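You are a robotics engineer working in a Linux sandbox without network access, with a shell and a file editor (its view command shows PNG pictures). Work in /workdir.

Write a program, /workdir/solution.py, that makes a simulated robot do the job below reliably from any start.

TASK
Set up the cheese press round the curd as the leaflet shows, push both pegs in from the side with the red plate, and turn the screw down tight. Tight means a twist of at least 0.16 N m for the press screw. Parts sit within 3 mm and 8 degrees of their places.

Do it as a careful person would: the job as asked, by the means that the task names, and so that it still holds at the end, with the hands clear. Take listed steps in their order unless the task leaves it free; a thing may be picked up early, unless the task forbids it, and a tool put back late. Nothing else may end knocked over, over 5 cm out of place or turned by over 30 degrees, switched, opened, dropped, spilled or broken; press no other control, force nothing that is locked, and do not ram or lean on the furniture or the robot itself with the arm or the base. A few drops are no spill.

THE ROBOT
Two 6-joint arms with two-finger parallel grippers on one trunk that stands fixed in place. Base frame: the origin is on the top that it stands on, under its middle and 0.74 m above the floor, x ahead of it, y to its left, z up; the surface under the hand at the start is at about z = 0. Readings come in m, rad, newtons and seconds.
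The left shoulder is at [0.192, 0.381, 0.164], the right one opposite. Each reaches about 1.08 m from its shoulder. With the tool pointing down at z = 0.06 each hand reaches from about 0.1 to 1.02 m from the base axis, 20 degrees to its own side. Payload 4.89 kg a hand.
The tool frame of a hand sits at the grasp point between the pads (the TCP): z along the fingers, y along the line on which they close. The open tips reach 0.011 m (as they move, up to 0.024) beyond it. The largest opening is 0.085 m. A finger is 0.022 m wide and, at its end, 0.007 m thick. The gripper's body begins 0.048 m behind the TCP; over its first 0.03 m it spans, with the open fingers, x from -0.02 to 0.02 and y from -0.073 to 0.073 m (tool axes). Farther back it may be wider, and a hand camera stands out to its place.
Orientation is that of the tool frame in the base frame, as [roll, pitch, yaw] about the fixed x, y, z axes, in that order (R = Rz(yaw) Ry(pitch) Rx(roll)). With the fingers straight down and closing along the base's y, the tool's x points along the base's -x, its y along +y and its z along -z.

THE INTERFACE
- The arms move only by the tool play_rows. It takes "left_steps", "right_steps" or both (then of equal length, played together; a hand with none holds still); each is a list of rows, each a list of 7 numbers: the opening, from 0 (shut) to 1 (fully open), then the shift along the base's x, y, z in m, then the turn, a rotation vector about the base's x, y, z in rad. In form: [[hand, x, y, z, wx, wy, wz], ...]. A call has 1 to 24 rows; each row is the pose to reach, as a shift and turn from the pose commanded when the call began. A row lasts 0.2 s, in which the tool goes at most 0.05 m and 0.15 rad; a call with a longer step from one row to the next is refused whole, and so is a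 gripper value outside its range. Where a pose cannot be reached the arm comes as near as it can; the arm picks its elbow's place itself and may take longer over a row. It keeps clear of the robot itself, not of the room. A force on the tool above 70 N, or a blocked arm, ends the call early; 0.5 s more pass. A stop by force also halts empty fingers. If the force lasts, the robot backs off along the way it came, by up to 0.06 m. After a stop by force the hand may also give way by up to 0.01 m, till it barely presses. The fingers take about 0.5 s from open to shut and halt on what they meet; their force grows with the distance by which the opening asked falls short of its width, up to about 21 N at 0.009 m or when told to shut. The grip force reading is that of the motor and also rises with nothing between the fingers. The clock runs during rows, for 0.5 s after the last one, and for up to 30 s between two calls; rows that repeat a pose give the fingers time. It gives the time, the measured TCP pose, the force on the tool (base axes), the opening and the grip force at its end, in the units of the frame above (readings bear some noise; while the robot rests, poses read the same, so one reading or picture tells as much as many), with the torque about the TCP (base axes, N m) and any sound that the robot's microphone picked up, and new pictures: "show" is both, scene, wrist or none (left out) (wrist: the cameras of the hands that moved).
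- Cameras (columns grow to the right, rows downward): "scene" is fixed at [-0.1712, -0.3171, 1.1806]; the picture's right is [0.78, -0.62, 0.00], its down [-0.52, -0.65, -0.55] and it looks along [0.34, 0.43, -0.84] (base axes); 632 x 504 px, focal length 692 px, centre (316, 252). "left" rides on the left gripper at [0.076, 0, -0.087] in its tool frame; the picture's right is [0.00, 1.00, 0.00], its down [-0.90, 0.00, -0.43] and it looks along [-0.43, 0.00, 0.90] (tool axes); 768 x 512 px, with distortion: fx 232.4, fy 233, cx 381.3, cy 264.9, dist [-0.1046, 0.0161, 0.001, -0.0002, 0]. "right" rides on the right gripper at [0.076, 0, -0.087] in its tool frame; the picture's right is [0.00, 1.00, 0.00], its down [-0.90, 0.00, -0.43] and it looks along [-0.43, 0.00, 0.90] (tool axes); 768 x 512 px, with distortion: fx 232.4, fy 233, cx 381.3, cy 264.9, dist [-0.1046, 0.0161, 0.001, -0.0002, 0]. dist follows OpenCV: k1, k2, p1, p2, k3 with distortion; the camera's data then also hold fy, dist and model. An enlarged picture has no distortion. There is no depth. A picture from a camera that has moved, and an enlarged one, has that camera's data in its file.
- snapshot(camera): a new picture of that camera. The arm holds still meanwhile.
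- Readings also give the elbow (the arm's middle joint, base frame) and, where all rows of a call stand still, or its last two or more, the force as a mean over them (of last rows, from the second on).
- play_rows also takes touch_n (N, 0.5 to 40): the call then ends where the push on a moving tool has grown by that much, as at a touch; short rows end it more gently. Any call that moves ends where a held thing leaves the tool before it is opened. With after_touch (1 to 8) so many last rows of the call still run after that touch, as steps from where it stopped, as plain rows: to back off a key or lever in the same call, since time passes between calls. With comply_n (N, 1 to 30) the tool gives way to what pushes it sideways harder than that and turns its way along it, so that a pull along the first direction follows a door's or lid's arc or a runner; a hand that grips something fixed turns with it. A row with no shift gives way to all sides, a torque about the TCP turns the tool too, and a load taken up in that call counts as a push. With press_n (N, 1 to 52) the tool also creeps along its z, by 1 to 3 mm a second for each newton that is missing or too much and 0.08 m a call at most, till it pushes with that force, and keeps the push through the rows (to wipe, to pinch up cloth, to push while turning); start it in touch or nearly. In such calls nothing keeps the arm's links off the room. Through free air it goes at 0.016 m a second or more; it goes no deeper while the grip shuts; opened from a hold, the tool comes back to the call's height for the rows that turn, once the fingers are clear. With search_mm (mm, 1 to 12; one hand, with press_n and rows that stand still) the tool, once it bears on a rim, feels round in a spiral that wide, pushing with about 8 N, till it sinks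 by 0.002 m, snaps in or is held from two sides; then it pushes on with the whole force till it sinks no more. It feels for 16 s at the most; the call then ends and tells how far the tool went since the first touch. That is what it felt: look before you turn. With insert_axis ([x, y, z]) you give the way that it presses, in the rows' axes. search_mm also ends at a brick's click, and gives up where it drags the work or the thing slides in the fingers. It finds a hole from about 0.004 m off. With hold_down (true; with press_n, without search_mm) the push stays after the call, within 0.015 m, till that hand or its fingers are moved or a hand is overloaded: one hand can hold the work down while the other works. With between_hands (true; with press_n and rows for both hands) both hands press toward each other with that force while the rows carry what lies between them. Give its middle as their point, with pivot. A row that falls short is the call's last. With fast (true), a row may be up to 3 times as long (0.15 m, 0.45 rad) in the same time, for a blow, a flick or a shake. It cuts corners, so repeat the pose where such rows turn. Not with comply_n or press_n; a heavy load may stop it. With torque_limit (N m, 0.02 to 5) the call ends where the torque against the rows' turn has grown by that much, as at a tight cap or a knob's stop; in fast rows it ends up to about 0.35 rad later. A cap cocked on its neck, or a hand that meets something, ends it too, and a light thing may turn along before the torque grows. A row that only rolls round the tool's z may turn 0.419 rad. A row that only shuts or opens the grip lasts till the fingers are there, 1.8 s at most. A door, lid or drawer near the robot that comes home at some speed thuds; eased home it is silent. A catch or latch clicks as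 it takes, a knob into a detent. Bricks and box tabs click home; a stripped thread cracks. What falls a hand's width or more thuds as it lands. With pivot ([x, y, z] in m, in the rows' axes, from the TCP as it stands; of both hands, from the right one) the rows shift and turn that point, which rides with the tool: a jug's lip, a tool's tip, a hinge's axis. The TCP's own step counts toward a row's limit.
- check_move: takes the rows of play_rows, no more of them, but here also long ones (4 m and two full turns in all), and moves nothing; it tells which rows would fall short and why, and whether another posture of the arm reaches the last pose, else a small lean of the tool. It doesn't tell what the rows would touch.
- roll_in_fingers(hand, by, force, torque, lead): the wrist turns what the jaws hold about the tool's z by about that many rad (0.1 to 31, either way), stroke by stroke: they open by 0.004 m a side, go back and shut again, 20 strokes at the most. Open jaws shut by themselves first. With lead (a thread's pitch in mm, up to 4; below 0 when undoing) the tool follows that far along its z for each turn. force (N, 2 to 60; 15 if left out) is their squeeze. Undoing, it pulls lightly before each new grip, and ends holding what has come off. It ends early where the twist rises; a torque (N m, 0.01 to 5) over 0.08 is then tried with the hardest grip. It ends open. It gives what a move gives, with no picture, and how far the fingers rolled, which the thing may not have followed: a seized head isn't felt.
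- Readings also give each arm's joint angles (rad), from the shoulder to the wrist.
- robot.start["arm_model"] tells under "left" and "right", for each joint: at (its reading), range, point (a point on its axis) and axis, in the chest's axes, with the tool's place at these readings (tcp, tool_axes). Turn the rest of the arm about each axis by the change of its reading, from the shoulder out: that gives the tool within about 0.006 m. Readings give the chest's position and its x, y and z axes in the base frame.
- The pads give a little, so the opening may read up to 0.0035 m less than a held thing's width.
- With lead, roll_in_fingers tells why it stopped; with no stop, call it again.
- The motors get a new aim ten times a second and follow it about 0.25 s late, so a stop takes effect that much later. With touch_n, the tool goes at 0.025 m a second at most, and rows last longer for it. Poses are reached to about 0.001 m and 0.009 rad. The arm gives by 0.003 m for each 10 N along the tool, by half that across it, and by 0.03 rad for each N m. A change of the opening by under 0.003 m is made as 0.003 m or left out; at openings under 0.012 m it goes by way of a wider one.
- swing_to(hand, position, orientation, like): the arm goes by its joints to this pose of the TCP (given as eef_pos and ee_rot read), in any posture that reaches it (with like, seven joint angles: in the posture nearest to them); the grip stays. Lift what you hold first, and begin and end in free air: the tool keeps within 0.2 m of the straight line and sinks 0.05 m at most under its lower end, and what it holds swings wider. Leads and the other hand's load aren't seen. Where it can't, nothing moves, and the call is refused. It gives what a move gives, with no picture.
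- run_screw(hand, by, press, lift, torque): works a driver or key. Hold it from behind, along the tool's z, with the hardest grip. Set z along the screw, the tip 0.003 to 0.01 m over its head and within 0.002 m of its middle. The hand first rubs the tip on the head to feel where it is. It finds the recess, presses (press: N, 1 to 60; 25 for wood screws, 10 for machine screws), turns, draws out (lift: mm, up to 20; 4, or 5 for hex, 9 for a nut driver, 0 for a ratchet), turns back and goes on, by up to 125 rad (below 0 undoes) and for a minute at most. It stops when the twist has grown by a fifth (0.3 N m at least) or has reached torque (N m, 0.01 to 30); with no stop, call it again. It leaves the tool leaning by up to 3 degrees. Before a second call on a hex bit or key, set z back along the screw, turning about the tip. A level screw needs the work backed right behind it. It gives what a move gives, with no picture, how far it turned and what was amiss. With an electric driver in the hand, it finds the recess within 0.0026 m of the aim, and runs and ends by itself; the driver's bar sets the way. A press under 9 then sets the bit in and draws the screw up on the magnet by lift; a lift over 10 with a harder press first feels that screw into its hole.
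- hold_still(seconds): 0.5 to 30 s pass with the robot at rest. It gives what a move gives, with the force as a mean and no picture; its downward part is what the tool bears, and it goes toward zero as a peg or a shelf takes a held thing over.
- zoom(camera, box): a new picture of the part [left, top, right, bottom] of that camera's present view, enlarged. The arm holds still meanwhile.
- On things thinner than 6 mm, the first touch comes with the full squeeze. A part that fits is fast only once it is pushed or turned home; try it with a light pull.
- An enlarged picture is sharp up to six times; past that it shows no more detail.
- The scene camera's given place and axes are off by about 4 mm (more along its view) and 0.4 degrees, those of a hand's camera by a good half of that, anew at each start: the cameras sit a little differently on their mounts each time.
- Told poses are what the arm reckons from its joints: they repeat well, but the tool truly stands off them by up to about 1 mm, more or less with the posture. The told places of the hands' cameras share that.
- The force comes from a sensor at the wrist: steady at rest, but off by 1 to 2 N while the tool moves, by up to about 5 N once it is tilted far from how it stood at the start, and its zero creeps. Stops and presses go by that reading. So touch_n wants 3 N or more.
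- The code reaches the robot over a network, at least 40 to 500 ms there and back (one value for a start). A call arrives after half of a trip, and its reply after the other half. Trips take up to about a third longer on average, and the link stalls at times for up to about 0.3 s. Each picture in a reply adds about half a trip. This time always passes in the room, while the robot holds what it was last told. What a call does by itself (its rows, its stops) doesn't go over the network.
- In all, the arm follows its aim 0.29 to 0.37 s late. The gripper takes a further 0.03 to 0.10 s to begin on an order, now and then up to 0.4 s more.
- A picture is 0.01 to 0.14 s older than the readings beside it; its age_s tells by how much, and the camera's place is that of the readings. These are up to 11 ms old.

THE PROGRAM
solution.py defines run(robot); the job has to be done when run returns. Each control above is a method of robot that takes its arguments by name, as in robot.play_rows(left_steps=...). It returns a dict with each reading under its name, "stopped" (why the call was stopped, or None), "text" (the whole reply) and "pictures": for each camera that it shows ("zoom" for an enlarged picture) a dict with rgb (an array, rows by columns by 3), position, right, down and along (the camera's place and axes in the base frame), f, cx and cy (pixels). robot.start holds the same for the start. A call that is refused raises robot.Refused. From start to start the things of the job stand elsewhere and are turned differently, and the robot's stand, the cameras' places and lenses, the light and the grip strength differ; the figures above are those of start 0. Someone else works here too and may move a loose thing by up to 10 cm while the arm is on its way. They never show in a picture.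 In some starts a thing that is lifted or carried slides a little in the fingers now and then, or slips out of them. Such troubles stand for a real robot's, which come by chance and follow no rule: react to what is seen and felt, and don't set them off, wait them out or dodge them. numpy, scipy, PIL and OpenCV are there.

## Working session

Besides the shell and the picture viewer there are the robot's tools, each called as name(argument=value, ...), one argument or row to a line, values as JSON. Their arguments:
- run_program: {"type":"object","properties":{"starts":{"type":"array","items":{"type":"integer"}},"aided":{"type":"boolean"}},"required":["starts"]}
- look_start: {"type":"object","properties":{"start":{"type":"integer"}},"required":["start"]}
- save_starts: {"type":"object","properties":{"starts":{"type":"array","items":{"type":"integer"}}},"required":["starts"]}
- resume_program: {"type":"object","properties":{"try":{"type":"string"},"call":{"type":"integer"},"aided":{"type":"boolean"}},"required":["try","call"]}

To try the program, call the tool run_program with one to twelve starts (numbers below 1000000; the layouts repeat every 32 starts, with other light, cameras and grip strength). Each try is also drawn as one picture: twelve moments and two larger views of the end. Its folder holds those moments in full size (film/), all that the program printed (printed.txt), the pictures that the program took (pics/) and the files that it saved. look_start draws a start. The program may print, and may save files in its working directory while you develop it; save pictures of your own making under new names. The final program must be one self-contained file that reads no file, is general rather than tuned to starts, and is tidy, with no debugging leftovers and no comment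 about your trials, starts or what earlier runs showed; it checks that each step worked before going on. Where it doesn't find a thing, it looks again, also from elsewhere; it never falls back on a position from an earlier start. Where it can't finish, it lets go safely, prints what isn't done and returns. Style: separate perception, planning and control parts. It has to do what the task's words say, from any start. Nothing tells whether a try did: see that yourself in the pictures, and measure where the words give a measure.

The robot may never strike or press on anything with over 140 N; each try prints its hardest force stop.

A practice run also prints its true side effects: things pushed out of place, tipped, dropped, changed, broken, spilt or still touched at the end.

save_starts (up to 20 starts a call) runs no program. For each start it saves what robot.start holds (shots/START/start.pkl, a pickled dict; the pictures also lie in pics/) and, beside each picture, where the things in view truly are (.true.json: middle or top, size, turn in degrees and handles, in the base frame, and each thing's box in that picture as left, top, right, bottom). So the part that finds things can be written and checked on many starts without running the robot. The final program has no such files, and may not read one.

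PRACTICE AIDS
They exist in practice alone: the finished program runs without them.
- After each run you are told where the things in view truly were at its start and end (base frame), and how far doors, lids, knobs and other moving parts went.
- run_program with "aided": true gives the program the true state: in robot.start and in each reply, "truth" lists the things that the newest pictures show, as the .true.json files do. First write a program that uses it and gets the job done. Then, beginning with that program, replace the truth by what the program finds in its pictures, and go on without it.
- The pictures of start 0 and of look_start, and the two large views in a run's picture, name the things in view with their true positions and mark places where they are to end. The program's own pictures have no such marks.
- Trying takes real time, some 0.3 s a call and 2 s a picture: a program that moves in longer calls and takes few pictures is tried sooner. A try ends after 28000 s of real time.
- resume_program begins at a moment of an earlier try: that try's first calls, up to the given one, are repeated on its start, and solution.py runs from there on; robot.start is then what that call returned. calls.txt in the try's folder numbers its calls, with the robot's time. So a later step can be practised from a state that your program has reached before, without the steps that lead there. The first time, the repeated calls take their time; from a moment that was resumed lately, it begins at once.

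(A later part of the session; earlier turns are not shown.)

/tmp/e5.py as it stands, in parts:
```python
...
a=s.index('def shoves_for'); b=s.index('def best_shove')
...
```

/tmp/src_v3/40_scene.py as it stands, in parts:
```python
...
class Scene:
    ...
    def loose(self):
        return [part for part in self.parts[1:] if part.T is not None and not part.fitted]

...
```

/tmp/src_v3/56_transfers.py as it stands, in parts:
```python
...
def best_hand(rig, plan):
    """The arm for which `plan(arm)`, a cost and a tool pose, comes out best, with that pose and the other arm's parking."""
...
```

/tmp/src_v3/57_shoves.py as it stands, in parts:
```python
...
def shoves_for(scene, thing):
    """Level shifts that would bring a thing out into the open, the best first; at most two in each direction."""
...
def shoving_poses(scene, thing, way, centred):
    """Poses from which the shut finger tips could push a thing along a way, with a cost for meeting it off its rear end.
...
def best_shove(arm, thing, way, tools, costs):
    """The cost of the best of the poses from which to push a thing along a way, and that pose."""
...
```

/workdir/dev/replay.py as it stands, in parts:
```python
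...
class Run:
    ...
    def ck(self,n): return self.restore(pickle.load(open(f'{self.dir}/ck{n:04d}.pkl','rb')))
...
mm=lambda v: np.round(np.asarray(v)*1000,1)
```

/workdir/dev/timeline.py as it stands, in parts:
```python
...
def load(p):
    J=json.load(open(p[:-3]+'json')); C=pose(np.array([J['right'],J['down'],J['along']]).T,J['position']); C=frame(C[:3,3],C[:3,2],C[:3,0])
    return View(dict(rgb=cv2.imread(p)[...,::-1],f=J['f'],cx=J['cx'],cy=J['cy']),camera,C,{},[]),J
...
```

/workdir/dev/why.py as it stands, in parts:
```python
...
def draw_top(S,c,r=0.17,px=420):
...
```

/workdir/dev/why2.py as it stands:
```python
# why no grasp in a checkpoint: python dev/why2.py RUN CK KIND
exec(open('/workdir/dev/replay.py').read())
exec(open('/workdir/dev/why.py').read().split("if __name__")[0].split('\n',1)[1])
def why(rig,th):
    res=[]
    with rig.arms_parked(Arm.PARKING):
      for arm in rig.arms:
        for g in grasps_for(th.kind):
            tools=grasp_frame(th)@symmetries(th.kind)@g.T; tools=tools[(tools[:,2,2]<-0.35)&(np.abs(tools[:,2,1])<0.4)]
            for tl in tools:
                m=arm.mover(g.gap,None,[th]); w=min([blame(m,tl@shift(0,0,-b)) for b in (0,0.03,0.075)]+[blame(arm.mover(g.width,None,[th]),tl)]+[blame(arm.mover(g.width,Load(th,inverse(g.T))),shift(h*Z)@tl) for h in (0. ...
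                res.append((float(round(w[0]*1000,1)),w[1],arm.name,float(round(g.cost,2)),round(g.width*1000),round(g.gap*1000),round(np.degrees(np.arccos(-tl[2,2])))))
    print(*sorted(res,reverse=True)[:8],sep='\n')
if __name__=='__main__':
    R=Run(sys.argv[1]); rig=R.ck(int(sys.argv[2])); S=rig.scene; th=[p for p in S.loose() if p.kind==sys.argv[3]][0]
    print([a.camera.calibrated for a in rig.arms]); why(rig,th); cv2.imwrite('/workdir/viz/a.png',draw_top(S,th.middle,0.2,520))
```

```bash
cd /workdir && sed -n 175,340p src/80_skills.py; cat dev/replay.py; cat dev/why.py; cat dev/corner.py; cat dev/spy.py
```

```text
def deliver(arm, place):
    """Takes the load to its place, lets go, and checks by eye how it sits."""
    thing = arm.load.thing
    for attempt in range(5):
        place = hover(arm, place)
        with arm.heading_for(tool_for(arm, place, 0)):
            if insert(arm, place, attempt):
                break
    else:
        raise Trouble(f"the {thing.kind} would not go into its place", place.T[:3, 3])
    if thing.kind == "hoop" and place.side is not None:
        centre_mould(arm)
    let_go(arm)
    if place.side is None:
        sunk = levelled(thing.kind, thing.T)
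        thing.T = shift(-lowest_point(thing.kind, sunk) * Z) @ sunk
        observe(arm, thing)
    else:
        check_fit(arm, thing, place)


def check_fit(arm, thing, place):
    """Books a part that has just been let go as fitted, if it is seen to sit in its place."""
    scene, views = arm.rig.scene, [arm.look(thing.corners)]
    if misfit(thing.kind, thing.T, place)[0] > FITS[thing.kind].slack * MM:
        thing.T = best_of(settle(thing.kind, T, views, scene.scenery([thing]), 0.003, 1.5) for T in (thing.T, place.T)).T
    if scene.refit(thing, views, 0.003, 1.5) < DOUBTFUL or not seat(scene, thing):
        raise Trouble(f"the {thing.kind} does not seem to sit right", thing.middle)


def set_aside(arm):
    """Puts the load down on a free spot of the table, or else on what lies under it; gives where it then is.

    The load may not sit in the hand as believed, so it is carried slowly and lowered by touch from well above."""
    thing = arm.load.thing
    with suppress(Trouble):
        for spot in table_places(arm.rig.scene, thing, arm.tool[:3, 3]):
            cost, place = best_place(arm, arm.load, arm.gap, spot)
            if np.isfinite(cost) and arm.travel(tool_for(arm, place, HOVER + 1.2 * thing.body.radius), 0.35):
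                break
    if not arm.load:
        return arm.tool[:3, 3]
    height = lowest_point(thing.kind, arm.tool @ arm.load.T)
    with suppress(OutOfReach):
        arm.go(shift((0.7 * MM - height if thing.kind == "curd" else -0.02 - height) * Z) @ arm.aim, 0.08, touch_n=4)
    let_go(arm)
    return thing.middle


def shove_clear(shove):
    """Pushes a lying thing out into the open with the shut finger tips."""
    arm, tool, parking, thing, _, way = shove
    arm.other.park(parking)
    arm.grip(0.0)
    with arm.heading_for(tool):
        if close_in(arm, thing, tool):
            start = arm.aim
            arm.go(shift(way) @ start, 0.1, touch_n=4 if thing.kind == "curd" else 5)
            thing.T = shift((arm.aim - start)[:3, 3]) @ thing.T
            arm.follow([[shift(-4 * MM * unit(way)) @ arm.aim], [arm.aim @ shift(0, 0, -STANDOFF)]], 0.3)


def peg_gap(scene, peg):
    return misfit("peg", peg.T, place_of(scene, "peg", peg.side))[0]


def push_home(rig, peg):
    """Pushes a peg's head up to the beam with the shut fingers."""
    scene = rig.scene
    way = place_of(scene, "peg", peg.side).way
    chosen = best_hand(rig, lambda arm: best_push(arm, peg, way))
    if not chosen:
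        raise Trouble("no hand can get behind the peg")
    arm, tool, parking = chosen
    arm.other.park(parking)
    arm.grip(0.0)
    behind = shift(-(peg_gap(scene, peg) + 6 * MM) * way) @ tool
    with arm.heading_for(tool):
        arm.move_to(behind @ shift(0, 0, -0.05))
        arm.go(behind, 0.2)
        arm.go(shift(1.5 * MM * way) @ tool, 0.03, touch_n=4)
    arm.go(behind, 0.2)
    arm.go(behind @ shift(0, 0, -STANDOFF), 0.4)
    peg.T = shift(peg_gap(scene, peg) * way) @ peg.T
    go_to_viewpoint(arm, apply(peg.T, PEG_SHAFT * Z), 0.19, 0.0, 0.0)
    check_peg(arm, peg)


def check_peg(arm, peg):
    scene = arm.rig.scene
    views = [arm.look(peg.corners, 0.025)]
    for thing in supports_of(scene, "peg", peg.side):
        scene.refit(thing, views, 0.002, 0.3)
    if scene.refit(peg, views, 0.003, 0.5) < DOUBTFUL:
        raise Trouble("a peg is not where it was put", peg.middle)


def screw_gap(scene):
    """How far the screw's tip stands over the pressure block."""
    block = scene.fitted("block")
    return scene.fitted("screw").T[2, 3] - apply(block.T, block.body.high[2] * Z)[2]


def check_screw(arm, screw):
    scene, beam = arm.rig.scene, arm.rig.scene.fitted("beam")
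    views = [arm.look(screw.corners), arm.look(beam.corners)]
    if min(scene.refit(beam, views, 0.002, 0.5), scene.refit(screw, views, 0.002, 3)) < DOUBTFUL:
        raise Trouble("the screw is not where it was put", screw.middle)


def wind(arm, screw):
    """Grips the knob and turns it through a stroke; tells whether it came tight.

    The arm overruns a stop by torque, so near the end the knob is turned in small steps, with the twist read after each."""
    def screwed(angle):
        return shift(-angle * SCREW_PITCH / (2 * np.pi) * Z) @ start @ turn(Z, angle)

    start, first_roll, zero = arm.aim, arm.joints[5], arm.reading("moment")[2]
    arm.grip(0.0)
    angle, twist, small_steps = 0.0, 0.0, 4
    for _ in range(120):
        if twist > TIGHT or angle > STROKE - 0.02 or not 0.042 < arm.gap < 0.054:
            break
        if small_steps > 0 or twist > SNUG:
            angles, small_steps = [angle + 0.03] * 3, small_steps - 1
            stopped = arm.play([screwed(a) for a in angles])
        else:
            angles = np.minimum(np.arange(angle, STROKE, 0.1)[:24] + 0.1, STROKE)
            stopped = arm.play([screwed(a) for a in angles], torque_limit=SNUG)
        angle, twist = angles[-1], arm.reading("moment")[2] - zero
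        if stopped:
            angle, small_steps = abs(arm.joints[5] - first_roll), 12
    arm.grip(KNOB_GAP)
    screw.T = screwed(angle) @ inverse(start) @ screw.T
    if twist > TIGHT:
        return True
    if angle < STROKE - 0.02:
        raise Trouble("the fingers could not turn the screw's knob", screw.middle)
    arm.follow([[screwed(angle) @ turn(Z, -back) for back in np.linspace(0, angle, 4)]])
    return False


def tighten(rig):
    """Turns the screw down till it resists with the twist TIGHT."""
    scene, screw = rig.scene, rig.scene.fitted("screw")
    chosen = best_hand(rig, lambda arm: best_knob_grip(arm, screw, KNOB_GAP))
    if not chosen:
        raise Trouble("no hand can get at the screw")
    arm, tool, parking = chosen
    arm.other.park(parking)
    arm.grip(KNOB_GAP)
    arm.move_to(shift(STANDOFF * Z) @ tool)
    check_screw(arm, screw)
    tool = knob_pose(screw, tool)
    arm.go(shift(0.03 * Z) @ tool, 0.3)
    if arm.go(tool, 0.08, touch_n=5):
        raise Trouble("the fingers met the screw's knob", screw.middle)
    strokes = int((max(screw_gap(scene), 0) + 4 * MM) / (SCREW_PITCH * STROKE / (2 * np.pi))) + 1
    tight = any(wind(arm, screw) for _ in range(strokes))
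    arm.go(shift(STANDOFF * Z) @ arm.aim, 0.3)
    check_screw(arm, screw)
    if not tight:
        raise Trouble("the screw did not come tight", screw.middle)
    if screw_gap(scene) > 6 * MM:
        raise Trouble("the screw is stuck above the block", screw.middle)
# load a spied run: R=Run('024_start7'); R.at(n) -> (rig, view) for the look made at call n
exec(open('/workdir/dev/offline.py').read())
import glob, json
class Run:
    def __init__(self,name):
        self.dir='/workdir/runs/'+name; self.looks=[]
        with open(self.dir+'/looks.pkl','rb') as f:
            while True:
                try: self.looks.append(pickle.load(f))
                except EOFError: break
        pics=sorted(glob.glob(self.dir+'/pics/*_zoom.png'),key=lambda p:int(os.path.basename(p).split('_')[0]))[2*(int(name[:3])<29):]
        for l,p in zip(self.looks,pics): l['pic']=p
        self.by={l['n']:l for l in self.looks}
        s=int(name.split('start')[1].split('_')[0]); self.rig=Rig(FakeRobot(s if s<20 else 0)); self.cks=sorted(glob.glob(self.dir+'/ck*.pkl'))
    def restore(self,ck):
        rig=self.rig; S=rig.scene; things=S.parts+S.bystanders; S.left_edge=ck['edge']; rig.state.update(ck['state'])
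        for t,v in zip(things,ck['things']): t.T,t.held,t.fitted,t.side=v
        for a,c in zip(rig.arms,ck['arms']):
            a.camera.correction=c['corr']; a.camera.calibrated=c.get('cal',True); a.aim=c['aim']; a.opening=c['opening']; a.camera.samples=[np.tile(c['table'],(5,1))]
            a.load=c['load'] and Load(things[c['load'][0]],c['load'][1])
        if ck.get('heights') is not None: S.set_clutter(ck["heights"], [])
        return rig
    def ck(self,n): return self.restore(pickle.load(open(f'{self.dir}/ck{n:04d}.pkl','rb')))
    def view(self,n):
        l=self.by[n]; self.restore(l); self.arm=arm=next(a for a in self.rig.arms if a.name==l['arm']); K=l['lens']
        self.truth=l['truth']
        v=arm.view(dict(rgb=cv2.imread(l['pic'])[...,::-1],f=K[0,0],cx=K[0,2]+0.5,cy=K[1,2]+0.5)); v.tints; return v
    def views(self,*ns): return [self.view(n) for n in ns]
    def between(self,a,b): return [n for n in self.by if a<=n<=b]
    def err(self,kind,T):
        c=[np.array(t['centre'])-apply(T,BODIES[kind].middle) for t in self.truth if ALL.get(t['name'])==kind]
        return np.round(-min(c,key=np.linalg.norm)*1000,1) if c else None
mm=lambda v: np.round(np.asarray(v)*1000,1)
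exec(open('/workdir/dev/offline.py').read())
def setq(arm,q):
    a=np.array(arm.rig.state[arm.name+'_joint angles'],float); a[Kinematics.JOINTS]=q; arm.rig.state[arm.name+'_joint angles']=a
def draw_top(S,c,r=0.17,px=420):
    im=np.full((px,px,3),255,np.uint8); P=lambda p:((np.asarray(p)[...,:2]-c[:2])/r*px/2+px/2)[...,::-1].astype(np.int32)
    if S.clutter is not None:
        g=np.stack(np.meshgrid(np.linspace(-r,r,px)+c[0],np.linspace(-r,r,px)+c[1],[0.004],indexing='ij'),-1).reshape(-1,3)
        im[(ndimage.map_coordinates(S.clutter,((g-S.LOW)/S.CELL).T,order=1,mode='nearest')<0).reshape(px,px)]=(200,230,200)
    for t in S.known():
        for so in t.body.solids: cv2.polylines(im,[cv2.convexHull(P(apply(t.T,so.hull)))],True,(0,0,0),1)
        cv2.putText(im,t.kind,tuple(map(int,P(t.middle))),0,0.4,(255,0,0))
    for b in ((0.06,0.42),(0.06,-0.42)): cv2.circle(im,tuple(map(int,P(b))),int(0.078/r*px/2),(0,0,255))
    return im
def blame(m,T):
    q=m.kinematics.solve(T[None])
    if np.isnan(q).any(): return -1,'ik'
    c,r,mg=m.spheres(q); room=m.room(q,8)[0]; need=r+mg; best=(9,'')
    for t in m.scene.known(m.ignore):
        d=t.body.depth(apply(inverse(t.T),c[0]))-need; i=np.argmin(d); best=min(best,(d[i],f'{t.kind}#{i-45}r{r[i]*1000:.0f}'))
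    d=8*(c[0,:,2]-need); i=np.argmin(d); best=min(best,(d[i],f'floor#{i-45}'))
    return room,(best[1] if abs(best[0]-room)<1e-3 else 'robot/clutter')
if __name__=='__main__':
  ims=[]
  for spec in sys.argv[1:]:
    s,want=spec.split(','); rig=rig_of(int(s)); S=rig.scene
    for arm in rig.arms: setq(arm,arm.parking())
    for kind in KIT[1:]:
        things=[t for t in S.parts if t.kind==kind and not t.fitted and t.T is not None]; places=open_places(S,kind)
        if kind==want:
            for th in things:
                if plan_transfer(rig.arms,[th],places): continue
                res=[]
                for arm in rig.arms:
                    for g in grasps_for(kind):
                        T=th.T
                        if kind not in FOLDS and abs(T[2,2])<0.9: T=frame(T[:3,3],T[:3,2],Z)
                        tools=T@symmetries(kind)@g.T; tools=tools[(tools[:,2,2]<-0.35)&(np.abs(tools[:,2,1])<0.4)]
                        for tl in tools:
                            m=arm.mover(g.gap,None,[th]); w=min([blame(m,tl@shift(0,0,-b)) for b in (0,0.03,0.075)]+[blame(arm.mover(g.width,None,[th]),tl)])
                            res.append((round(w[0]*1000,1),w[1],arm.name,round(g.cost,2)))
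                print(s,kind,np.round(th.middle,3),*sorted(res,reverse=True)[:5]); ims.append(draw_top(S,th.middle))
            break
        th=things[0]; th.T=places[0].T; th.fitted=True; th.side=places[0].side
  mont(ims,'/workdir/viz/a.png',4,1)
# ---- development only: puts parts flush along the base, or lets them go over it, to practise getting them out (after dev/spy.py)
import random
CORNER = dict(done=set(), chance=globals().get('CORNER_CHANCE', dict(curd=0.25, hoop=0.3, follower=0.3, block=0.4, post=0.4, beam=0.5, peg=1, screw=0.3)),
              over=globals().get('OVER', dict(peg=0.4, block=0.3, screw=0.3, follower=0.3)))
def _to_wall(job, th):
    rig, S, kind = job.rig, job.scene, th.kind
    for _ in range(25):
        rests = table_poses(kind); rest = random.choice(rests[1:] if kind in ('post', 'hoop', 'curd', 'block') else rests)
        if kind == 'follower': rest = rests_of(kind)[1]
        k = random.choice((1, 3, 1, 3, 0, 2)); W = S.base.T @ turn(Z, k * np.pi / 2); half, other = (0.118, 0.068) if k % 2 == 0 else (0.068, 0.118)
        R = turn(Z, (np.pi / 2 if kind == 'beam' else 0) + np.pi * random.randint(0, 1) + (random.uniform(0, 3.2) if kind in ('block', 'follower', 'curd', 'hoop') else random.gauss(0, 0.04))) @ rest
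        gap = 0.05 if kind in ('curd', 'hoop', 'follower') else 0.034
        T = W @ shift(half + gap - apply(R, skin_of(kind)[0])[:, 0].min(), random.uniform(-1, 1) * max(other - th.body.radius - 0.01, 0.01), 0) @ R
        T[2, 3] = R[2, 3]
        if S.distance(apply(T, skin_of(kind)[0][::5]), 0.03, [th]).min() < 0.015: continue
        way = -(gap + 0.005) * W[:3, 0]
        with imagined(th, T):
            tools, costs = shoving_poses(S, th, way, True)
            if not (len(tools) and best_hand(rig, lambda arm: best_shove(arm, th, way, tools, costs))): continue
        with rig.arms_parked(Arm.PARKING):
            P = plan_transfer(rig.ready_arms, [th], [Place(T, -Z, 0.008, None)])
        if P: break
    else:
        return log('  STOP (made) no corner for', kind)
    P.arm.other.park(P.parking); take(P.arm, th, P.grasp, P.tool); deliver(P.arm, P.place)
    gap = apply(inverse(W) @ th.T, skin_of(kind)[0])[:, 0].min() - half; way = -(gap + 0.006) * W[:3, 0]
    tools, costs = shoving_poses(S, th, way, True)
    chosen = len(tools) and best_hand(rig, lambda arm: best_shove(arm, th, way, tools, costs))
    if chosen: shove_clear(Shove(*chosen, th, th.middle, way))
    log('  STOP (made) cornered', kind, 'wall', k, bool(chosen))
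    job.doubtful.append(th.middle)
def _over_base(job, th):
    rig, S, kind = job.rig, job.scene, th.kind
    P = plan_step(rig, kind, [])
    if not P or P.thing.kind != kind: return
    th = P.thing; P.arm.other.park(P.parking); take(P.arm, th, P.grasp, P.tool); arm = P.arm
    for n in range(400):
        spot = apply(S.base.T, [random.uniform(-.11, .11), random.choice((-1, 1)) * random.uniform(0.03, .06), 0.05 + th.body.radius + n * 0.0005])
        T = turn(Z, random.uniform(-1.5, 1.5)) @ arm.aim; T[:3, 3] += spot - apply(T @ arm.load.T, th.body.middle)
        if arm.mover(0.04, arm.load).room(arm.kinematics.solve(T))[0] > 0.008 and arm.travel(T, 0.6): break
    arm.grip(arm.gap + 0.012); arm.grip(arm.gap)
    log('  STOP (made) let go of', kind, 'at', np.round(apply(inverse(S.base.T), spot), 3))
    th.held, arm.load = False, None; job.doubtful.append(spot)
_fetch = Job.fetch
def _cornering(job, kind):
    parts = [p for p in job.scene.loose() if p.kind == kind]
    if parts and kind not in CORNER['done'] and (len(parts) == 1 or kind == 'post' and random.random() < 0.5):
        CORNER['done'].add(kind)
        if random.random() < CORNER['chance'].get(kind, 0):
            return (_over_base if random.random() < CORNER['over'].get(kind, 0) else _to_wall)(job, parts[0])
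    return _fetch(job, kind)
Job.fetch = _cornering
def _off(r, x, rig, spot):
    for t in SPY['truth']:
        kind = ALL.get(t['name'])
        if kind in KIT:
            near = min([np.linalg.norm(p.middle - t['centre']) for p in rig.scene.of_kind(kind) if p.T is not None] + [9])
            if near > 0.005: log('  STOP (off)', kind, t['centre'], 'tilt', t.get('tilt'), f'{near*1000:.0f} mm')
    for p in rig.scene.loose():
        if p.kind == next_kind(rig.scene): log('  lies', p.kind, mm(apply(inverse(rig.scene.base.T), p.middle)), 'axis', np.round(rig.scene.base.T[:3, :3].T @ p.T[:3, 0 if p.kind == 'beam' else 2], 2))
hook(G, 'look_again', after=_off)
hook(G, 'plan_shove', after=lambda r, x, rig, th, tried: log('== shove', th.kind, r and f"{r.arm.name} way(base) {mm(rig.scene.base.T[:3, :3].T @ r.way)} z {np.round(rig.scene.base.T[:3, :3].T @ r.tool[:3, 2], 2)}"))
hook(G, 'plan_elbow_room', after=lambda r, x, *a: log('== room', r and r.thing.kind))
# ---- development logging (never part of the final program)
import pickle, sys, time, traceback
exec(open('/workdir/dev/devkit.py').read())
SPY = dict(n=0, truth=[], rig=None, looks=[], quiet=0)
RESUME = globals().get('RESUME')
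def log(*a, **k):
    rig = SPY['rig']
    with open('log.txt', 'a') as f: print(f"[{SPY['n']} {rig.state['clock'] if rig else 0:.0f}s c{time.process_time():.0f}]", *a, file=f, **k)
class Counted:
    def __init__(self, robot): self.__dict__.update(robot=robot, Refused=robot.Refused, start=robot.start)
    def __getattr__(self, name):
        f = getattr(self.robot, name)
        def g(**kw):
            SPY['n'] += 1; r = f(**kw)
            if r.get('truth'):
                SPY['truth'] = r['truth']
                for t in r['truth']:
                    if t['name'] in ('cheese press base', 'pressure block', 'mould hoop', 'whey dish') and SPY.get(t['name']) != t['centre'] and t['centre'][2] < 0.118:
                        old, SPY[t['name']] = SPY.get(t['name']), t['centre']
                        if old and np.linalg.norm(np.subtract(old, t['centre'])) < 0.004: log('  TRUE MOVE', t['name'], old, t['centre'])
            if r.get('stopped') and 'as much as' not in r['stopped']: log('  STOP', name, r['stopped'][:150])
            if name == 'play_rows' and 'short' in r['text']: log('  TEXT', r['text'][max(r['text'].index('short') - 30, 0):][:130].replace('\n', ' '))
            for k in r:
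                if 'sound' in k or 'heard' in k: log('  SOUND', r[k])
            return r
        return g
def snap(rig):
    S = rig.scene; things = S.parts + S.bystanders
    return dict(state={k: v for k, v in rig.state.items() if k not in ('pictures', 'truth')}, edge=S.left_edge,
                things=[(t.T, t.held, t.fitted, t.side) for t in things],
                arms=[dict(cal=a.camera.calibrated, corr=a.camera.correction, aim=a.aim, opening=a.opening, table=np.median(np.vstack(a.camera.samples), 0),
                           load=a.load and (things.index(a.load.thing), a.load.T)) for a in rig.arms])
def restore(rig, ck):
    S = rig.scene; things = S.parts + S.bystanders; S.left_edge = ck['edge']
    for t, v in zip(things, ck['things']): t.T, t.held, t.fitted, t.side = v
    for a, c in zip(rig.arms, ck['arms']):
        a.camera.correction = c['corr']; a.camera.calibrated = c.get('cal', True); a.aim = c['aim']; a.opening = c['opening']; a.camera.samples = [np.tile(c['table'], (50000, 1))]
        a.load = c['load'] and Load(things[c['load'][0]], c['load'][1])
    if ck.get('heights') is not None: S.set_clutter(ck["heights"], [])
def err(kind, T):
    c = [np.array(t['centre']) - apply(T, BODIES[kind].middle) for t in SPY['truth'] if ALL.get(t['name']) == kind]
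    return 'e' + str(np.round(-min(c, key=np.linalg.norm) * 1000, 1)) if c else ''
def hook(owner, name, before=None, after=None):
    f = owner[name] if isinstance(owner, dict) else getattr(owner, name)
    def g(*a, **k):
        x = before(*a, **k) if before else None
        r = f(*a, **k)
        if after: after(r, x, *a, **k)
        return r
    owner.__setitem__(name, g) if isinstance(owner, dict) else setattr(owner, name, g)
G = globals(); mm = lambda v: np.round(np.asarray(v) * 1000, 1)
def _look(v, x, arm, *a, **k):
    if a and a[0] is not None and not SPY['quiet'] and v.shows(v.project(a[0])).mean() < 0.95: log(f'    look covers {v.shows(v.project(a[0])).mean():.2f} f{v.lens[0,0]:.0f}')
    SPY['looks'].append(dict(n=SPY['n'], arm=arm.name, lens=v.lens, truth=SPY['truth'], **snap(arm.rig)))
    with open('looks.pkl', 'ab') as f: pickle.dump(SPY['looks'][-1], f)
hook(Arm, 'look', after=_look)
def _refit(r, T0, S, t, views, *a, **k):
    if not SPY['quiet'] or r < 0.7: log(f'    refit {t.kind} {r:.2f} v{len(views)} d{mm(t.middle - apply(T0, t.body.middle))} r{mm(np.linalg.norm(rotvec_between(T0, t.T))):.0f}', err(t.kind, t.T))
hook(Scene, 'refit', lambda S, t, *a, **k: t.T, _refit)
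def _held(r, x, kind, T, tool, *a):
    T = T[0]; m = BODIES[kind].middle; log(f'    held {kind} {r.score:.2f} d{mm((apply(r.T, m) - apply(T, m)) @ tool[:3, :3])} r{np.round(rotvec_between(T, r.T) @ tool[:3, :3] * 1000)}', err(kind, r.T))
hook(G, 'fit_held', after=_held)
def _found(r, x, *a, **k):
    if r or not SPY['quiet']: log('    found', *[f'{s.kind} {s.score:.2f} {np.round(apply(s.T, BODIES[s.kind].middle)[:2], 2)}' for s in r], sep=' | ')
hook(G, 'find_things', after=_found)
def quiet(d): SPY['quiet'] += d
for name in ('explore', 'look_again'): hook(G, name, lambda *a: quiet(1), lambda *a: quiet(-1))
for name in ('look_again', 'search_table', 'set_aside', 'push_home', 'tighten'):
    hook(G, name, lambda *a, name=name: log('--', name, np.round(a[1], 3) if name == 'look_again' else ''))
for name in ('relocate', 'relocate_press'): hook(Scene, name, after=lambda r, x, *a, name=name, **k: log('   ', name, r))
hook(Scene, 'calibrate', after=lambda r, x, S, cam, name, views: log('  calibrate', name, r, len(views), mm(cam.correction[:3, 3]), mm(rotvec_between(np.eye(4), cam.correction))))
hook(G, 'red_plate_seen', after=lambda r, x, *a: log(f'  red {r:.2f}'))
hook(G, 'plan_step', after=lambda P, x, rig, kind, failed: log('==', kind, P and f'{P.thing.kind} {P.arm.name} cost {P.cost:.2f} g{P.grasp.cost:.2f} w{P.grasp.width*1000:.0f}/{P.grasp.gap*1000:.0f} tilt {np.degrees(np.arccos(-P.tool[2,2].clip(-1,1))):.0f} side {P.place.side} at {np.round(P.thing.middle,3)} park {P.parking[0]:.1f}'))
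def _go(r, x, arm, T, *a, **k):
    if 'touch_n' in k and (r or k['touch_n'] < 10): log(f"    go touch {k['touch_n']} -> {r} off{mm(arm.tool[:3, 3] - T[:3, 3])} F{arm.reading('force')} gap {arm.gap*1000:.1f}")
hook(Arm, 'go', after=_go)
hook(Arm, 'grip', after=lambda r, x, arm, o: o in (0, CURD_GAP) and log(f"    grip gap {arm.gap*1000:.1f} f{arm.reading('grasp_force')}"))
hook(Arm, 'play', after=lambda r, x, arm, poses, **k: (r == 'fell short' and log('  SHORT', mm(arm.tool[:3, 3] - poses[-1][:3, 3]), np.round(arm.joints, 2)),
     SPY.get('wind') and (r or abs(arm.reading('moment')[2]) > 0.07) and log(f"    wind q{arm.joints[5]:.2f} m{arm.reading('moment')[2]:.2f} gap {arm.gap*1000:.1f}")))
hook(G, 'wind', lambda *a: SPY.update(wind=1), lambda *a: SPY.update(wind=0))
hook(G, 'push_in', after=lambda r, x, arm, place, *a: log('  pushed', arm.load.thing.kind, mm(misfit(arm.load.thing.kind, arm.tool @ arm.load.T, place))))
def _seat(S, part): return [mm(misfit(part.kind, part.T, p)) for p in open_places(S, part.kind)]
hook(G, 'seat', _seat, lambda r, x, S, part: min(abs(m[0]) + m[1] for m in x) < 30 and log('  seat', part.kind, r, min(x, key=lambda m: m[1])))
hook(G, 'check_peg', after=lambda r, x, arm, peg: log('  peg gap', mm(peg_gap(arm.rig.scene, peg))))
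hook(G, 'check_screw', after=lambda r, x, arm, s: log('  screw gap', mm(screw_gap(arm.rig.scene)), err('screw', s.T)))
hook(Job, 'note', lambda job, t: (SPY.update(quiet=0), log('TROUBLE', t), 'worked out' in str(t) and log(traceback.format_exc())))
def _ck(job):
    if job.explored and not any(a.load for a in job.rig.arms):
        pickle.dump(dict(snap(job.rig), heights=job.scene.heights, doubtful=job.doubtful, tight=job.tight), open(f"ck{SPY['n']:04d}.pkl", 'wb'))
hook(Job, 'recover', _ck)
_run, _explore, _Job = run, explore, Job
def run(robot):
    r = Counted(robot)
    if RESUME:
        ck = pickle.load(open(f'/workdir/runs/{RESUME[0]}/ck{RESUME[1]:04d}.pkl', 'rb')); SPY['n'] = RESUME[1]
        r.start = {**ck['state'], **robot.start, 'pictures': pickle.load(open('/workdir/shots/0/start.pkl', 'rb'))['pictures']}
    def job_of(rig):
        SPY['rig'] = rig; job = _Job(rig)
        if RESUME: restore(rig, ck); job.doubtful, job.tight, job.explored = ck['doubtful'], ck['tight'], True
        return job
    G['Job'] = job_of
    _run(r); log('END')
def _centred(r, x, arm):
    log('  centred', mm(x), '->', mm(((arm.tool @ arm.load.T)[:3, 3] - arm.rig.scene.base.T[:3, 3])[:2]))
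hook(G, 'centre_mould', lambda arm: ((arm.tool @ arm.load.T)[:3, 3] - arm.rig.scene.base.T[:3, 3])[:2], _centred)
```

```bash
cd /workdir && grep -n -i "peg\|trouble" runs/065_start210/log.txt | tail -60; cat runs/065_start210/printed.txt | tail -50; ls runs/065_start210 | tr '\n' ' '
```

```text
194:[346 734s c221]     refit peg 0.96 v1 d[0.8 0.1 0.6] r8 e[0.2 0.  0.4]
195:[348 735s c221]     refit peg 0.96 v1 d[0.1 0.1 0.2] r2 e[0.3 0.1 0.7]
198:[354 744s c221]     held peg 0.93 d[ 0.2 -0.2  0.1] r[-1. -9.  9.] e[ 0.5 -0.7  0.2]
199:[357 749s c222]     held peg 0.95 d[ 0.  -0.2  0.3] r[  1. -13.   1.] e[-0.5 -0.  -0.2]
204:[360 752s c223]     held peg 0.96 d[ 0.3 -0.1 -0.1] r[ -1. -15.   8.] e[-0.5 -0.1  0.8]
209:[362 759s c223]   pushed peg [-0.8  0.3  2.1]
210:[366 764s c223]     refit peg 0.93 v1 d[-0.5  0.  -0.9] r9 e[-0.6  0.1  0.2]
211:[366 764s c223]   seat peg True [-0.4  1.2  7.4]
214:[367 764s c224]     refit peg 0.92 v1 d[ 0.  -0.  -0.1] r1 e[-0.6  0.1  0.1]
215:[367 764s c224]   peg gap -0.1
216:[367 764s c236] == peg None
217:[367 764s c249] == peg None
218:[367 764s c276] == peg None
219:[367 764s c276] TROUBLE no way was found to take the peg where it lay
222:[376 818s c278] |     found | peg 0.92 [ 0.15 -0.33]
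223:[376 818s c298] == peg peg left cost 6.77 g1.60 w16/34 tilt 10 side None at [ 0.152 -0.334  0.007] park -2.1
226:[381 857s c299] TROUBLE the left arm found no free route
227:[383 864s c317] == peg peg left cost 10.89 g3.00 w16/23 tilt 16 side -1 at [ 0.152 -0.334  0.007] park -2.1
228:[388 896s c319]     refit peg 0.95 v1 d[-0.7  0.9 -0.1] r9 e[-0.6  1.8  0.7]
231:[390 898s c319] TROUBLE the left arm could not go all the way
232:[392 905s c339] == peg peg left cost 11.66 g2.80 w8/26 tilt 6 side None at [ 0.151 -0.333  0.007] park -2.1
233:[397 937s c341]     refit peg 0.94 v1 d[-0.7  0.2 -0.4] r2 e[-1.2  1.9  0.3]
234:[399 939s c341]     refit peg 0.94 v1 d[-0.3 -0.4 -0. ] r1 e[-1.5  1.5  0.3]
238:[404 948s c341] TROUBLE the fingers did not shut on the peg as they should
240:[418 997s c347]     refit peg 0.03 v2 d[0. 0. 0.] r0 e[-4.5 21.5  0.3]
242:[418 997s c348] |     found | peg 0.94 [ 0.15 -0.36]
243:[418 997s c363] == peg peg left cost 15.47 g2.80 w8/26 tilt 6 side None at [ 0.155 -0.355  0.007] park -2.1
244:[423 1025s c363]     refit peg 0.95 v1 d[-1.3  1.2  0.1] r9 e[-1.4  1.1  0.7]
247:[425 1028s c363] TROUBLE the left arm could not go all the way
248:[426 1030s c380] == peg peg left cost 20.69 g2.80 w8/26 tilt 6 side None at [ 0.154 -0.354  0.007] park -2.1
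249:[429 1049s c381]     refit peg 0.95 v1 d[-0.1  0.1 -0.2] r1 e[-1.5  1.2  0.5]
252:[431 1052s c381] TROUBLE the left arm could not go all the way
253:[432 1054s c397] == peg peg left cost 26.07 g2.80 w8/26 tilt 6 side None at [ 0.153 -0.354  0.006] park -2.1
254:[435 1073s c397]     refit peg 0.95 v1 d[-0.1  0.   0. ] r2 e[-1.6  1.2  0.5]
257:[437 1075s c397] TROUBLE the left arm could not go all the way
258:[438 1077s c414] == peg peg left cost 31.47 g2.80 w8/26 tilt 6 side None at [ 0.153 -0.354  0.007] park -2.1
259:[441 1096s c414]     refit peg 0.94 v1 d[-0.  0.  0.] r1 e[-1.6  1.3  0.5]
262:[443 1098s c414] TROUBLE the left arm could not go all the way
263:[444 1100s c432] == peg peg left cost 36.87 g2.80 w8/26 tilt 6 side None at [ 0.153 -0.354  0.007] park -2.1
264:[447 1120s c433]     refit peg 0.94 v1 d[ 0.   0.2 -0.1] r1 e[-1.6  1.5  0.5]
268:[449 1123s c433] TROUBLE the left arm could not go all the way
269:[450 1125s c452] == peg peg left cost 42.25 g2.80 w8/26 tilt 6 side None at [ 0.153 -0.354  0.006] park -2.1
270:[453 1146s c452]     refit peg 0.94 v1 d[ 0.  -0.3 -0.1] r1 e[-1.6  1.2  0.4]
273:[455 1148s c452] TROUBLE the left arm could not go all the way
274:[456 1151s c471] == peg peg left cost 47.74 g2.80 w8/26 tilt 6 side None at [ 0.153 -0.354  0.006] park -2.1
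275:[459 1173s c471]     refit peg 0.94 v1 d[-0.1  0.   0.2] r0 e[-1.7  1.2  0.6]
278:[461 1175s c471] TROUBLE the left arm could not go all the way
279:[462 1177s c491] == peg peg left cost 53.14 g2.80 w8/26 tilt 6 side None at [ 0.153 -0.354  0.007] park -2.1
280:[465 1199s c491]     refit peg 0.94 v1 d[ 0.2  0.  -0.1] r0 e[-1.5  1.3  0.5]
283:[467 1201s c491] TROUBLE the left arm could not go all the way
284:[468 1203s c510] == peg peg left cost 58.50 g2.80 w8/26 tilt 6 side None at [ 0.154 -0.354  0.007] park -2.1
285:[471 1225s c510]     refit peg 0.94 v1 d[-0.1  0.   0.1] r1 e[-1.6  1.3  0.6]
288:[473 1227s c510] TROUBLE the left arm could not go all the way
289:[474 1229s c528] == peg peg left cost 63.90 g2.80 w8/26 tilt 6 side None at [ 0.153 -0.354  0.007] park -2.1
290:[477 1249s c529]     refit peg 0.94 v1 d[-0.  -0.4  0.1] r1 e[-1.7  0.9  0.7]
293:[479 1252s c529] TROUBLE the left arm could not go all the way
294:[480 1254s c546] == peg peg left cost 69.47 g2.80 w8/26 tilt 6 side None at [ 0.153 -0.354  0.007] park -2.1
295:[483 1274s c547]     refit peg 0.94 v1 d[-0.   0.3 -0.1] r1 e[-1.7  1.2  0.5]
298:[485 1276s c547] TROUBLE the left arm could not go all the way
299:[486 1278s c565] == peg peg left cost 74.81 g2.80 w8/26 tilt 6 side None at [ 0.153 -0.354  0.007] park -2.1
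trouble: no way was found to take the peg where it lay
trouble: the left arm found no free route
trouble: the left arm could not go all the way
trouble: the fingers did not shut on the peg as they should
trouble: the left arm could not go all the way
trouble: the left arm could not go all the way
trouble: the left arm could not go all the way
trouble: the left arm could not go all the way
trouble: the left arm could not go all the way
trouble: the left arm could not go all the way
trouble: the left arm could not go all the way
trouble: the left arm could not go all the way
trouble: the left arm could not go all the way
trouble: the left arm could not go all the way
trouble: the left arm could not go all the way
giving up: moving things about did not help with the peg
not done: the peg is not fitted; the screw is not fitted; the screw is not tight
calls.txt ck0102.pkl ck0137.pkl ck0164.pkl ck0191.pkl ck0216.pkl ck0241.pkl ck0265.pkl ck0291.pkl ck0315.pkl ck0343.pkl ck0367.pkl ck0381.pkl ck0390.pkl ck0404.pkl ck0425.pkl ck0431.pkl ck0437.pkl ck0443.pkl ck0449.pkl ck0455.pkl ck0461.pkl ck0467.pkl ck0473.pkl ck0479.pkl ck0485.pkl film film.png log.txt looks.pkl pics printed.txt solution.py 
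```

```bash
cd /workdir && cat > /tmp/sh210.py <<'EOF'
exec(open('/workdir/dev/why2.py').read().split("if __name__=='__main__':\n    R=Run(sys.argv[1])")[0])
import time
R=Run('065_start210'); rig=R.ck(int(sys.argv[1])); S=rig.scene; th=[p for p in S.loose() if p.kind=='peg'][0]
print(th.middle, th.T[:3,2], [np.round(a.joints,2) for a in rig.arms])
S.trim=0.005
ways=shoves_for(S,th); print(len(ways))
for way in ways:
    out=[]
    for centred in (True,False):
        t=time.time(); tools,costs=shoving_poses(S,th,way,centred)
        ch=len(tools) and best_hand(rig, lambda arm: best_shove(arm, th, way, tools, costs))
        out.append((len(tools), ch and (ch[0].name, np.round(ch[1][:3,2],2).tolist())))
    print(mm(way[:2]),out)
cv2.imwrite('/workdir/viz/a.png',draw_top(S,th.middle,0.25,620))
EOF
python /tmp/sh210.py 367; grep -h "peg" shots/18/pics/*scene*.true.json | head -3; python - <<'EOF'
import json,glob
for f in glob.glob('/workdir/shots/18/pics/*scene*.true.json')[:1]:
    d=json.load(open(f)); 
    for t in (d if isinstance(d,list) else d.get('things',d)): print(t['name'],t.get('centre'),t.get('yaw'))
EOF
grep -h "== peg\|TROUBLE" runs/*_start18/log.txt runs/*start146/log.txt runs/*start114/log.txt 2>/dev/null | head -30; cat runs/064_start210/printed.txt
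```

```text
{"time_s": 0.0, "things": [{"name": "cheese press base", "centre": [0.343, 0.121, 0.021], "size": [0.236, 0.136, 0.041], "yaw": -93.0, "tilt": 0, "foot_top_z": [0.0, 0.041], "box": [341, 236, 444, 312]}, {"name": "press post", "centre": [0.451, 0.229, 0.096], "size": [0.028, 0.03, 0.191], "yaw": 53.0, "tilt": 0, "foot_top_z": [0.0, 0.191], "box": [416, 161, 437, 217]}, {"name": "locking peg", "centre": [0.145, -0.235, 0.006], "size": [0.016, 0.061, 0.016], "yaw": 32.0, "tilt": 13, "foot_top_z": [-0.006, 0.019], "box": [328, 418, 338, 433]}, {"name": "press post", "centre": [0.341, -0.043, 0.096], "size": [0.028, 0.03, 0.191], "yaw": -154.0, "tilt": 0, "foot_top_z": [0.0, 0.191], "box": [404, 213, 436, 330]}, {"name": "locking peg", "centre": [0.152, -0.335, 0.006], "size": [0.016, 0.061, 0.016], "yaw": -88.0, "tilt": 13, "foot_top_z": [-0.006, 0.019], "box": [326, 470, 367, 486]}, {"name": "whey dish", "centre": [0.25, 0.318, 0.012], "size": [0.114, 0.114, 0.024], "yaw": -93.0, "tilt": 0, "foot_top_z": [0.0, 0.024], "box": [292, 221, 346, 251]}, {"name": "drainer", "centre": [0.277, 0.473, 0.009], "size": [0.076, 0.076, 0.018], "yaw": -88.0, "tilt": 0, "foot_top_z": [0.0, 0.018], "box": [303, 203, 334, 221]}, {"name": "round curd", "centre": [0.344, 0.603, 0.018], "size": [0.056, 0.056, 0.036], "yaw": -58.0, "tilt": 0, "foot_top_z": [0.0, 0.036], "box": [324, 180, 345, 199]}, {"name": "mould hoop", "centre": [0.37, 0.309, 0.026], "size": [0.066, 0.066, 0.052], "yaw": -84.0, "tilt": 0, "foot_top_z": [0.0, 0.052], "box": [359, 212, 391, 239]}, {"name": "follower", "centre": [0.132, 0.127, 0.017], "size": [0.059, 0.059, 0.033], "yaw": 59.0, "tilt": 0, "foot_top_z": [0.0, 0.033], "box": [258, 268, 291, 294]}, {"name": "pressure block", "centre": [0.312, -0.108,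 0.013], "size": [0.04, 0.04, 0.026], "yaw": -93.0, "tilt": 0, "foot_top_z": [0.0, 0.026], "box": [398, 330, 426, 358]}, {"name": "cross beam", "centre": [0.224, 0.092, 0.015], "size": [0.224, 0.036, 0.029], "yaw": -87.0, "tilt": 0, "foot_top_z": [0.0, 0.029], "box": [305, 254, 356, 325]}, {"name": "press screw", "centre": [0.458, 0.025, 0.016], "size": [0.052, 0.045, 0.088], "yaw": -179.0, "tilt": 77, "foot_top_z": [-0.016, 0.048], "box": [444, 265, 479, 306]}, {"name": "leaflet", "centre": [0.623, 0.168, 0.133], "size": [0.42, 0.193, 0.265], "yaw": -89.0, "tilt": 0, "foot_top_z": [0.0, 0.265], "box": [434, 113, 632, 316]}, {"name": "post holder", "centre": [0.445, -0.14, 0.017], "size": [0.176, 0.064, 0.034], "yaw": -90.0, "tilt": 0, "foot_top_z": [0.0, 0.034], "box": [460, 304, 559, 393]}, {"name": "curd saucer", "centre": [0.41, 0.435, 0.004], "size": [0.091, 0.091, 0.008], "yaw": -90.0, "tilt": 0, "foot_top_z": [0.0, 0.009], "box": [357, 208, 396, 220]}]}
cheese press base [0.343, 0.121, 0.021] -93.0
press post [0.451, 0.229, 0.096] 53.0
locking peg [0.145, -0.235, 0.006] 32.0
press post [0.341, -0.043, 0.096] -154.0
locking peg [0.152, -0.335, 0.006] -88.0
whey dish [0.25, 0.318, 0.012] -93.0
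drainer [0.277, 0.473, 0.009] -88.0
round curd [0.344, 0.603, 0.018] -58.0
mould hoop [0.37, 0.309, 0.026] -84.0
follower [0.132, 0.127, 0.017] 59.0
pressure block [0.312, -0.108, 0.013] -93.0
cross beam [0.224, 0.092, 0.015] -87.0
press screw [0.458, 0.025, 0.016] -179.0
leaflet [0.623, 0.168, 0.133] -89.0
post holder [0.445, -0.14, 0.017] -90.0
curd saucer [0.41, 0.435, 0.004] -90.0
[318 610s c169] == peg peg right cost 2.50 g0.35 w16/34 tilt 26 side 1 at [ 0.145 -0.235  0.006] park -1.0
[352 672s c186] == peg peg left cost 7.28 g2.00 w16/23 tilt 16 side -1 at [ 0.152 -0.334  0.006] park -2.1
[360 702s c187] TROUBLE the left arm could not go all the way
[362 709s c196] == peg peg left cost 9.06 g2.80 w16/23 tilt 16 side -1 at [ 0.151 -0.334  0.007] park -2.1
[369 732s c198] TROUBLE the left arm could not go all the way
[370 735s c207] == peg peg left cost 10.86 g2.80 w8/26 tilt 6 side None at [ 0.151 -0.334  0.007] park -2.1
[381 761s c207] TROUBLE the peg slipped out of the left hand
[395 806s c216] == peg None
[395 806s c216] TROUBLE no way was found to take the peg
[404 839s c224] == peg None
[404 839s c224] TROUBLE no way was found to take the peg
[413 872s c234] == peg None
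[413 872s c234] TROUBLE no way was found to take the peg
[422 907s c244] == peg None
[422 907s c244] TROUBLE no way was found to take the peg
[431 942s c255] == peg None
[431 942s c255] TROUBLE no way was found to take the peg
[440 977s c265] == peg None
[440 977s c265] TROUBLE no way was found to take the peg
[449 1012s c275] == peg None
[449 1012s c275] TROUBLE no way was found to take the peg
[458 1047s c285] == peg None
[458 1047s c285] TROUBLE no way was found to take the peg
[467 1082s c295] == peg None
[467 1082s c295] TROUBLE no way was found to take the peg
[476 1117s c306] == peg None
[476 1117s c306] TROUBLE no way was found to take the peg
[485 1153s c317] == peg None
[485 1153s c317] TROUBLE no way was found to take the peg
[494 1189s c327] == peg None
trouble: the base is not where it was seen
trouble: the fingers did not shut on the peg as they should
trouble: the left arm could not go all the way
trouble: the left arm could not go all the way
the press is set up, pegged and tightTraceback (most recent call last):
  File "/tmp/sh210.py", line 3, in <module>
    R=Run('065_start210'); rig=R.ck(int(sys.argv[1])); S=rig.scene; th=[p for p in S.loose() if p.kind=='peg'][0]
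                                                                       ~~~~~~~~~~~~~~~~~~~~~~~~~~~~~~~~~~~~~~~^^^
IndexError: list index out of range
```

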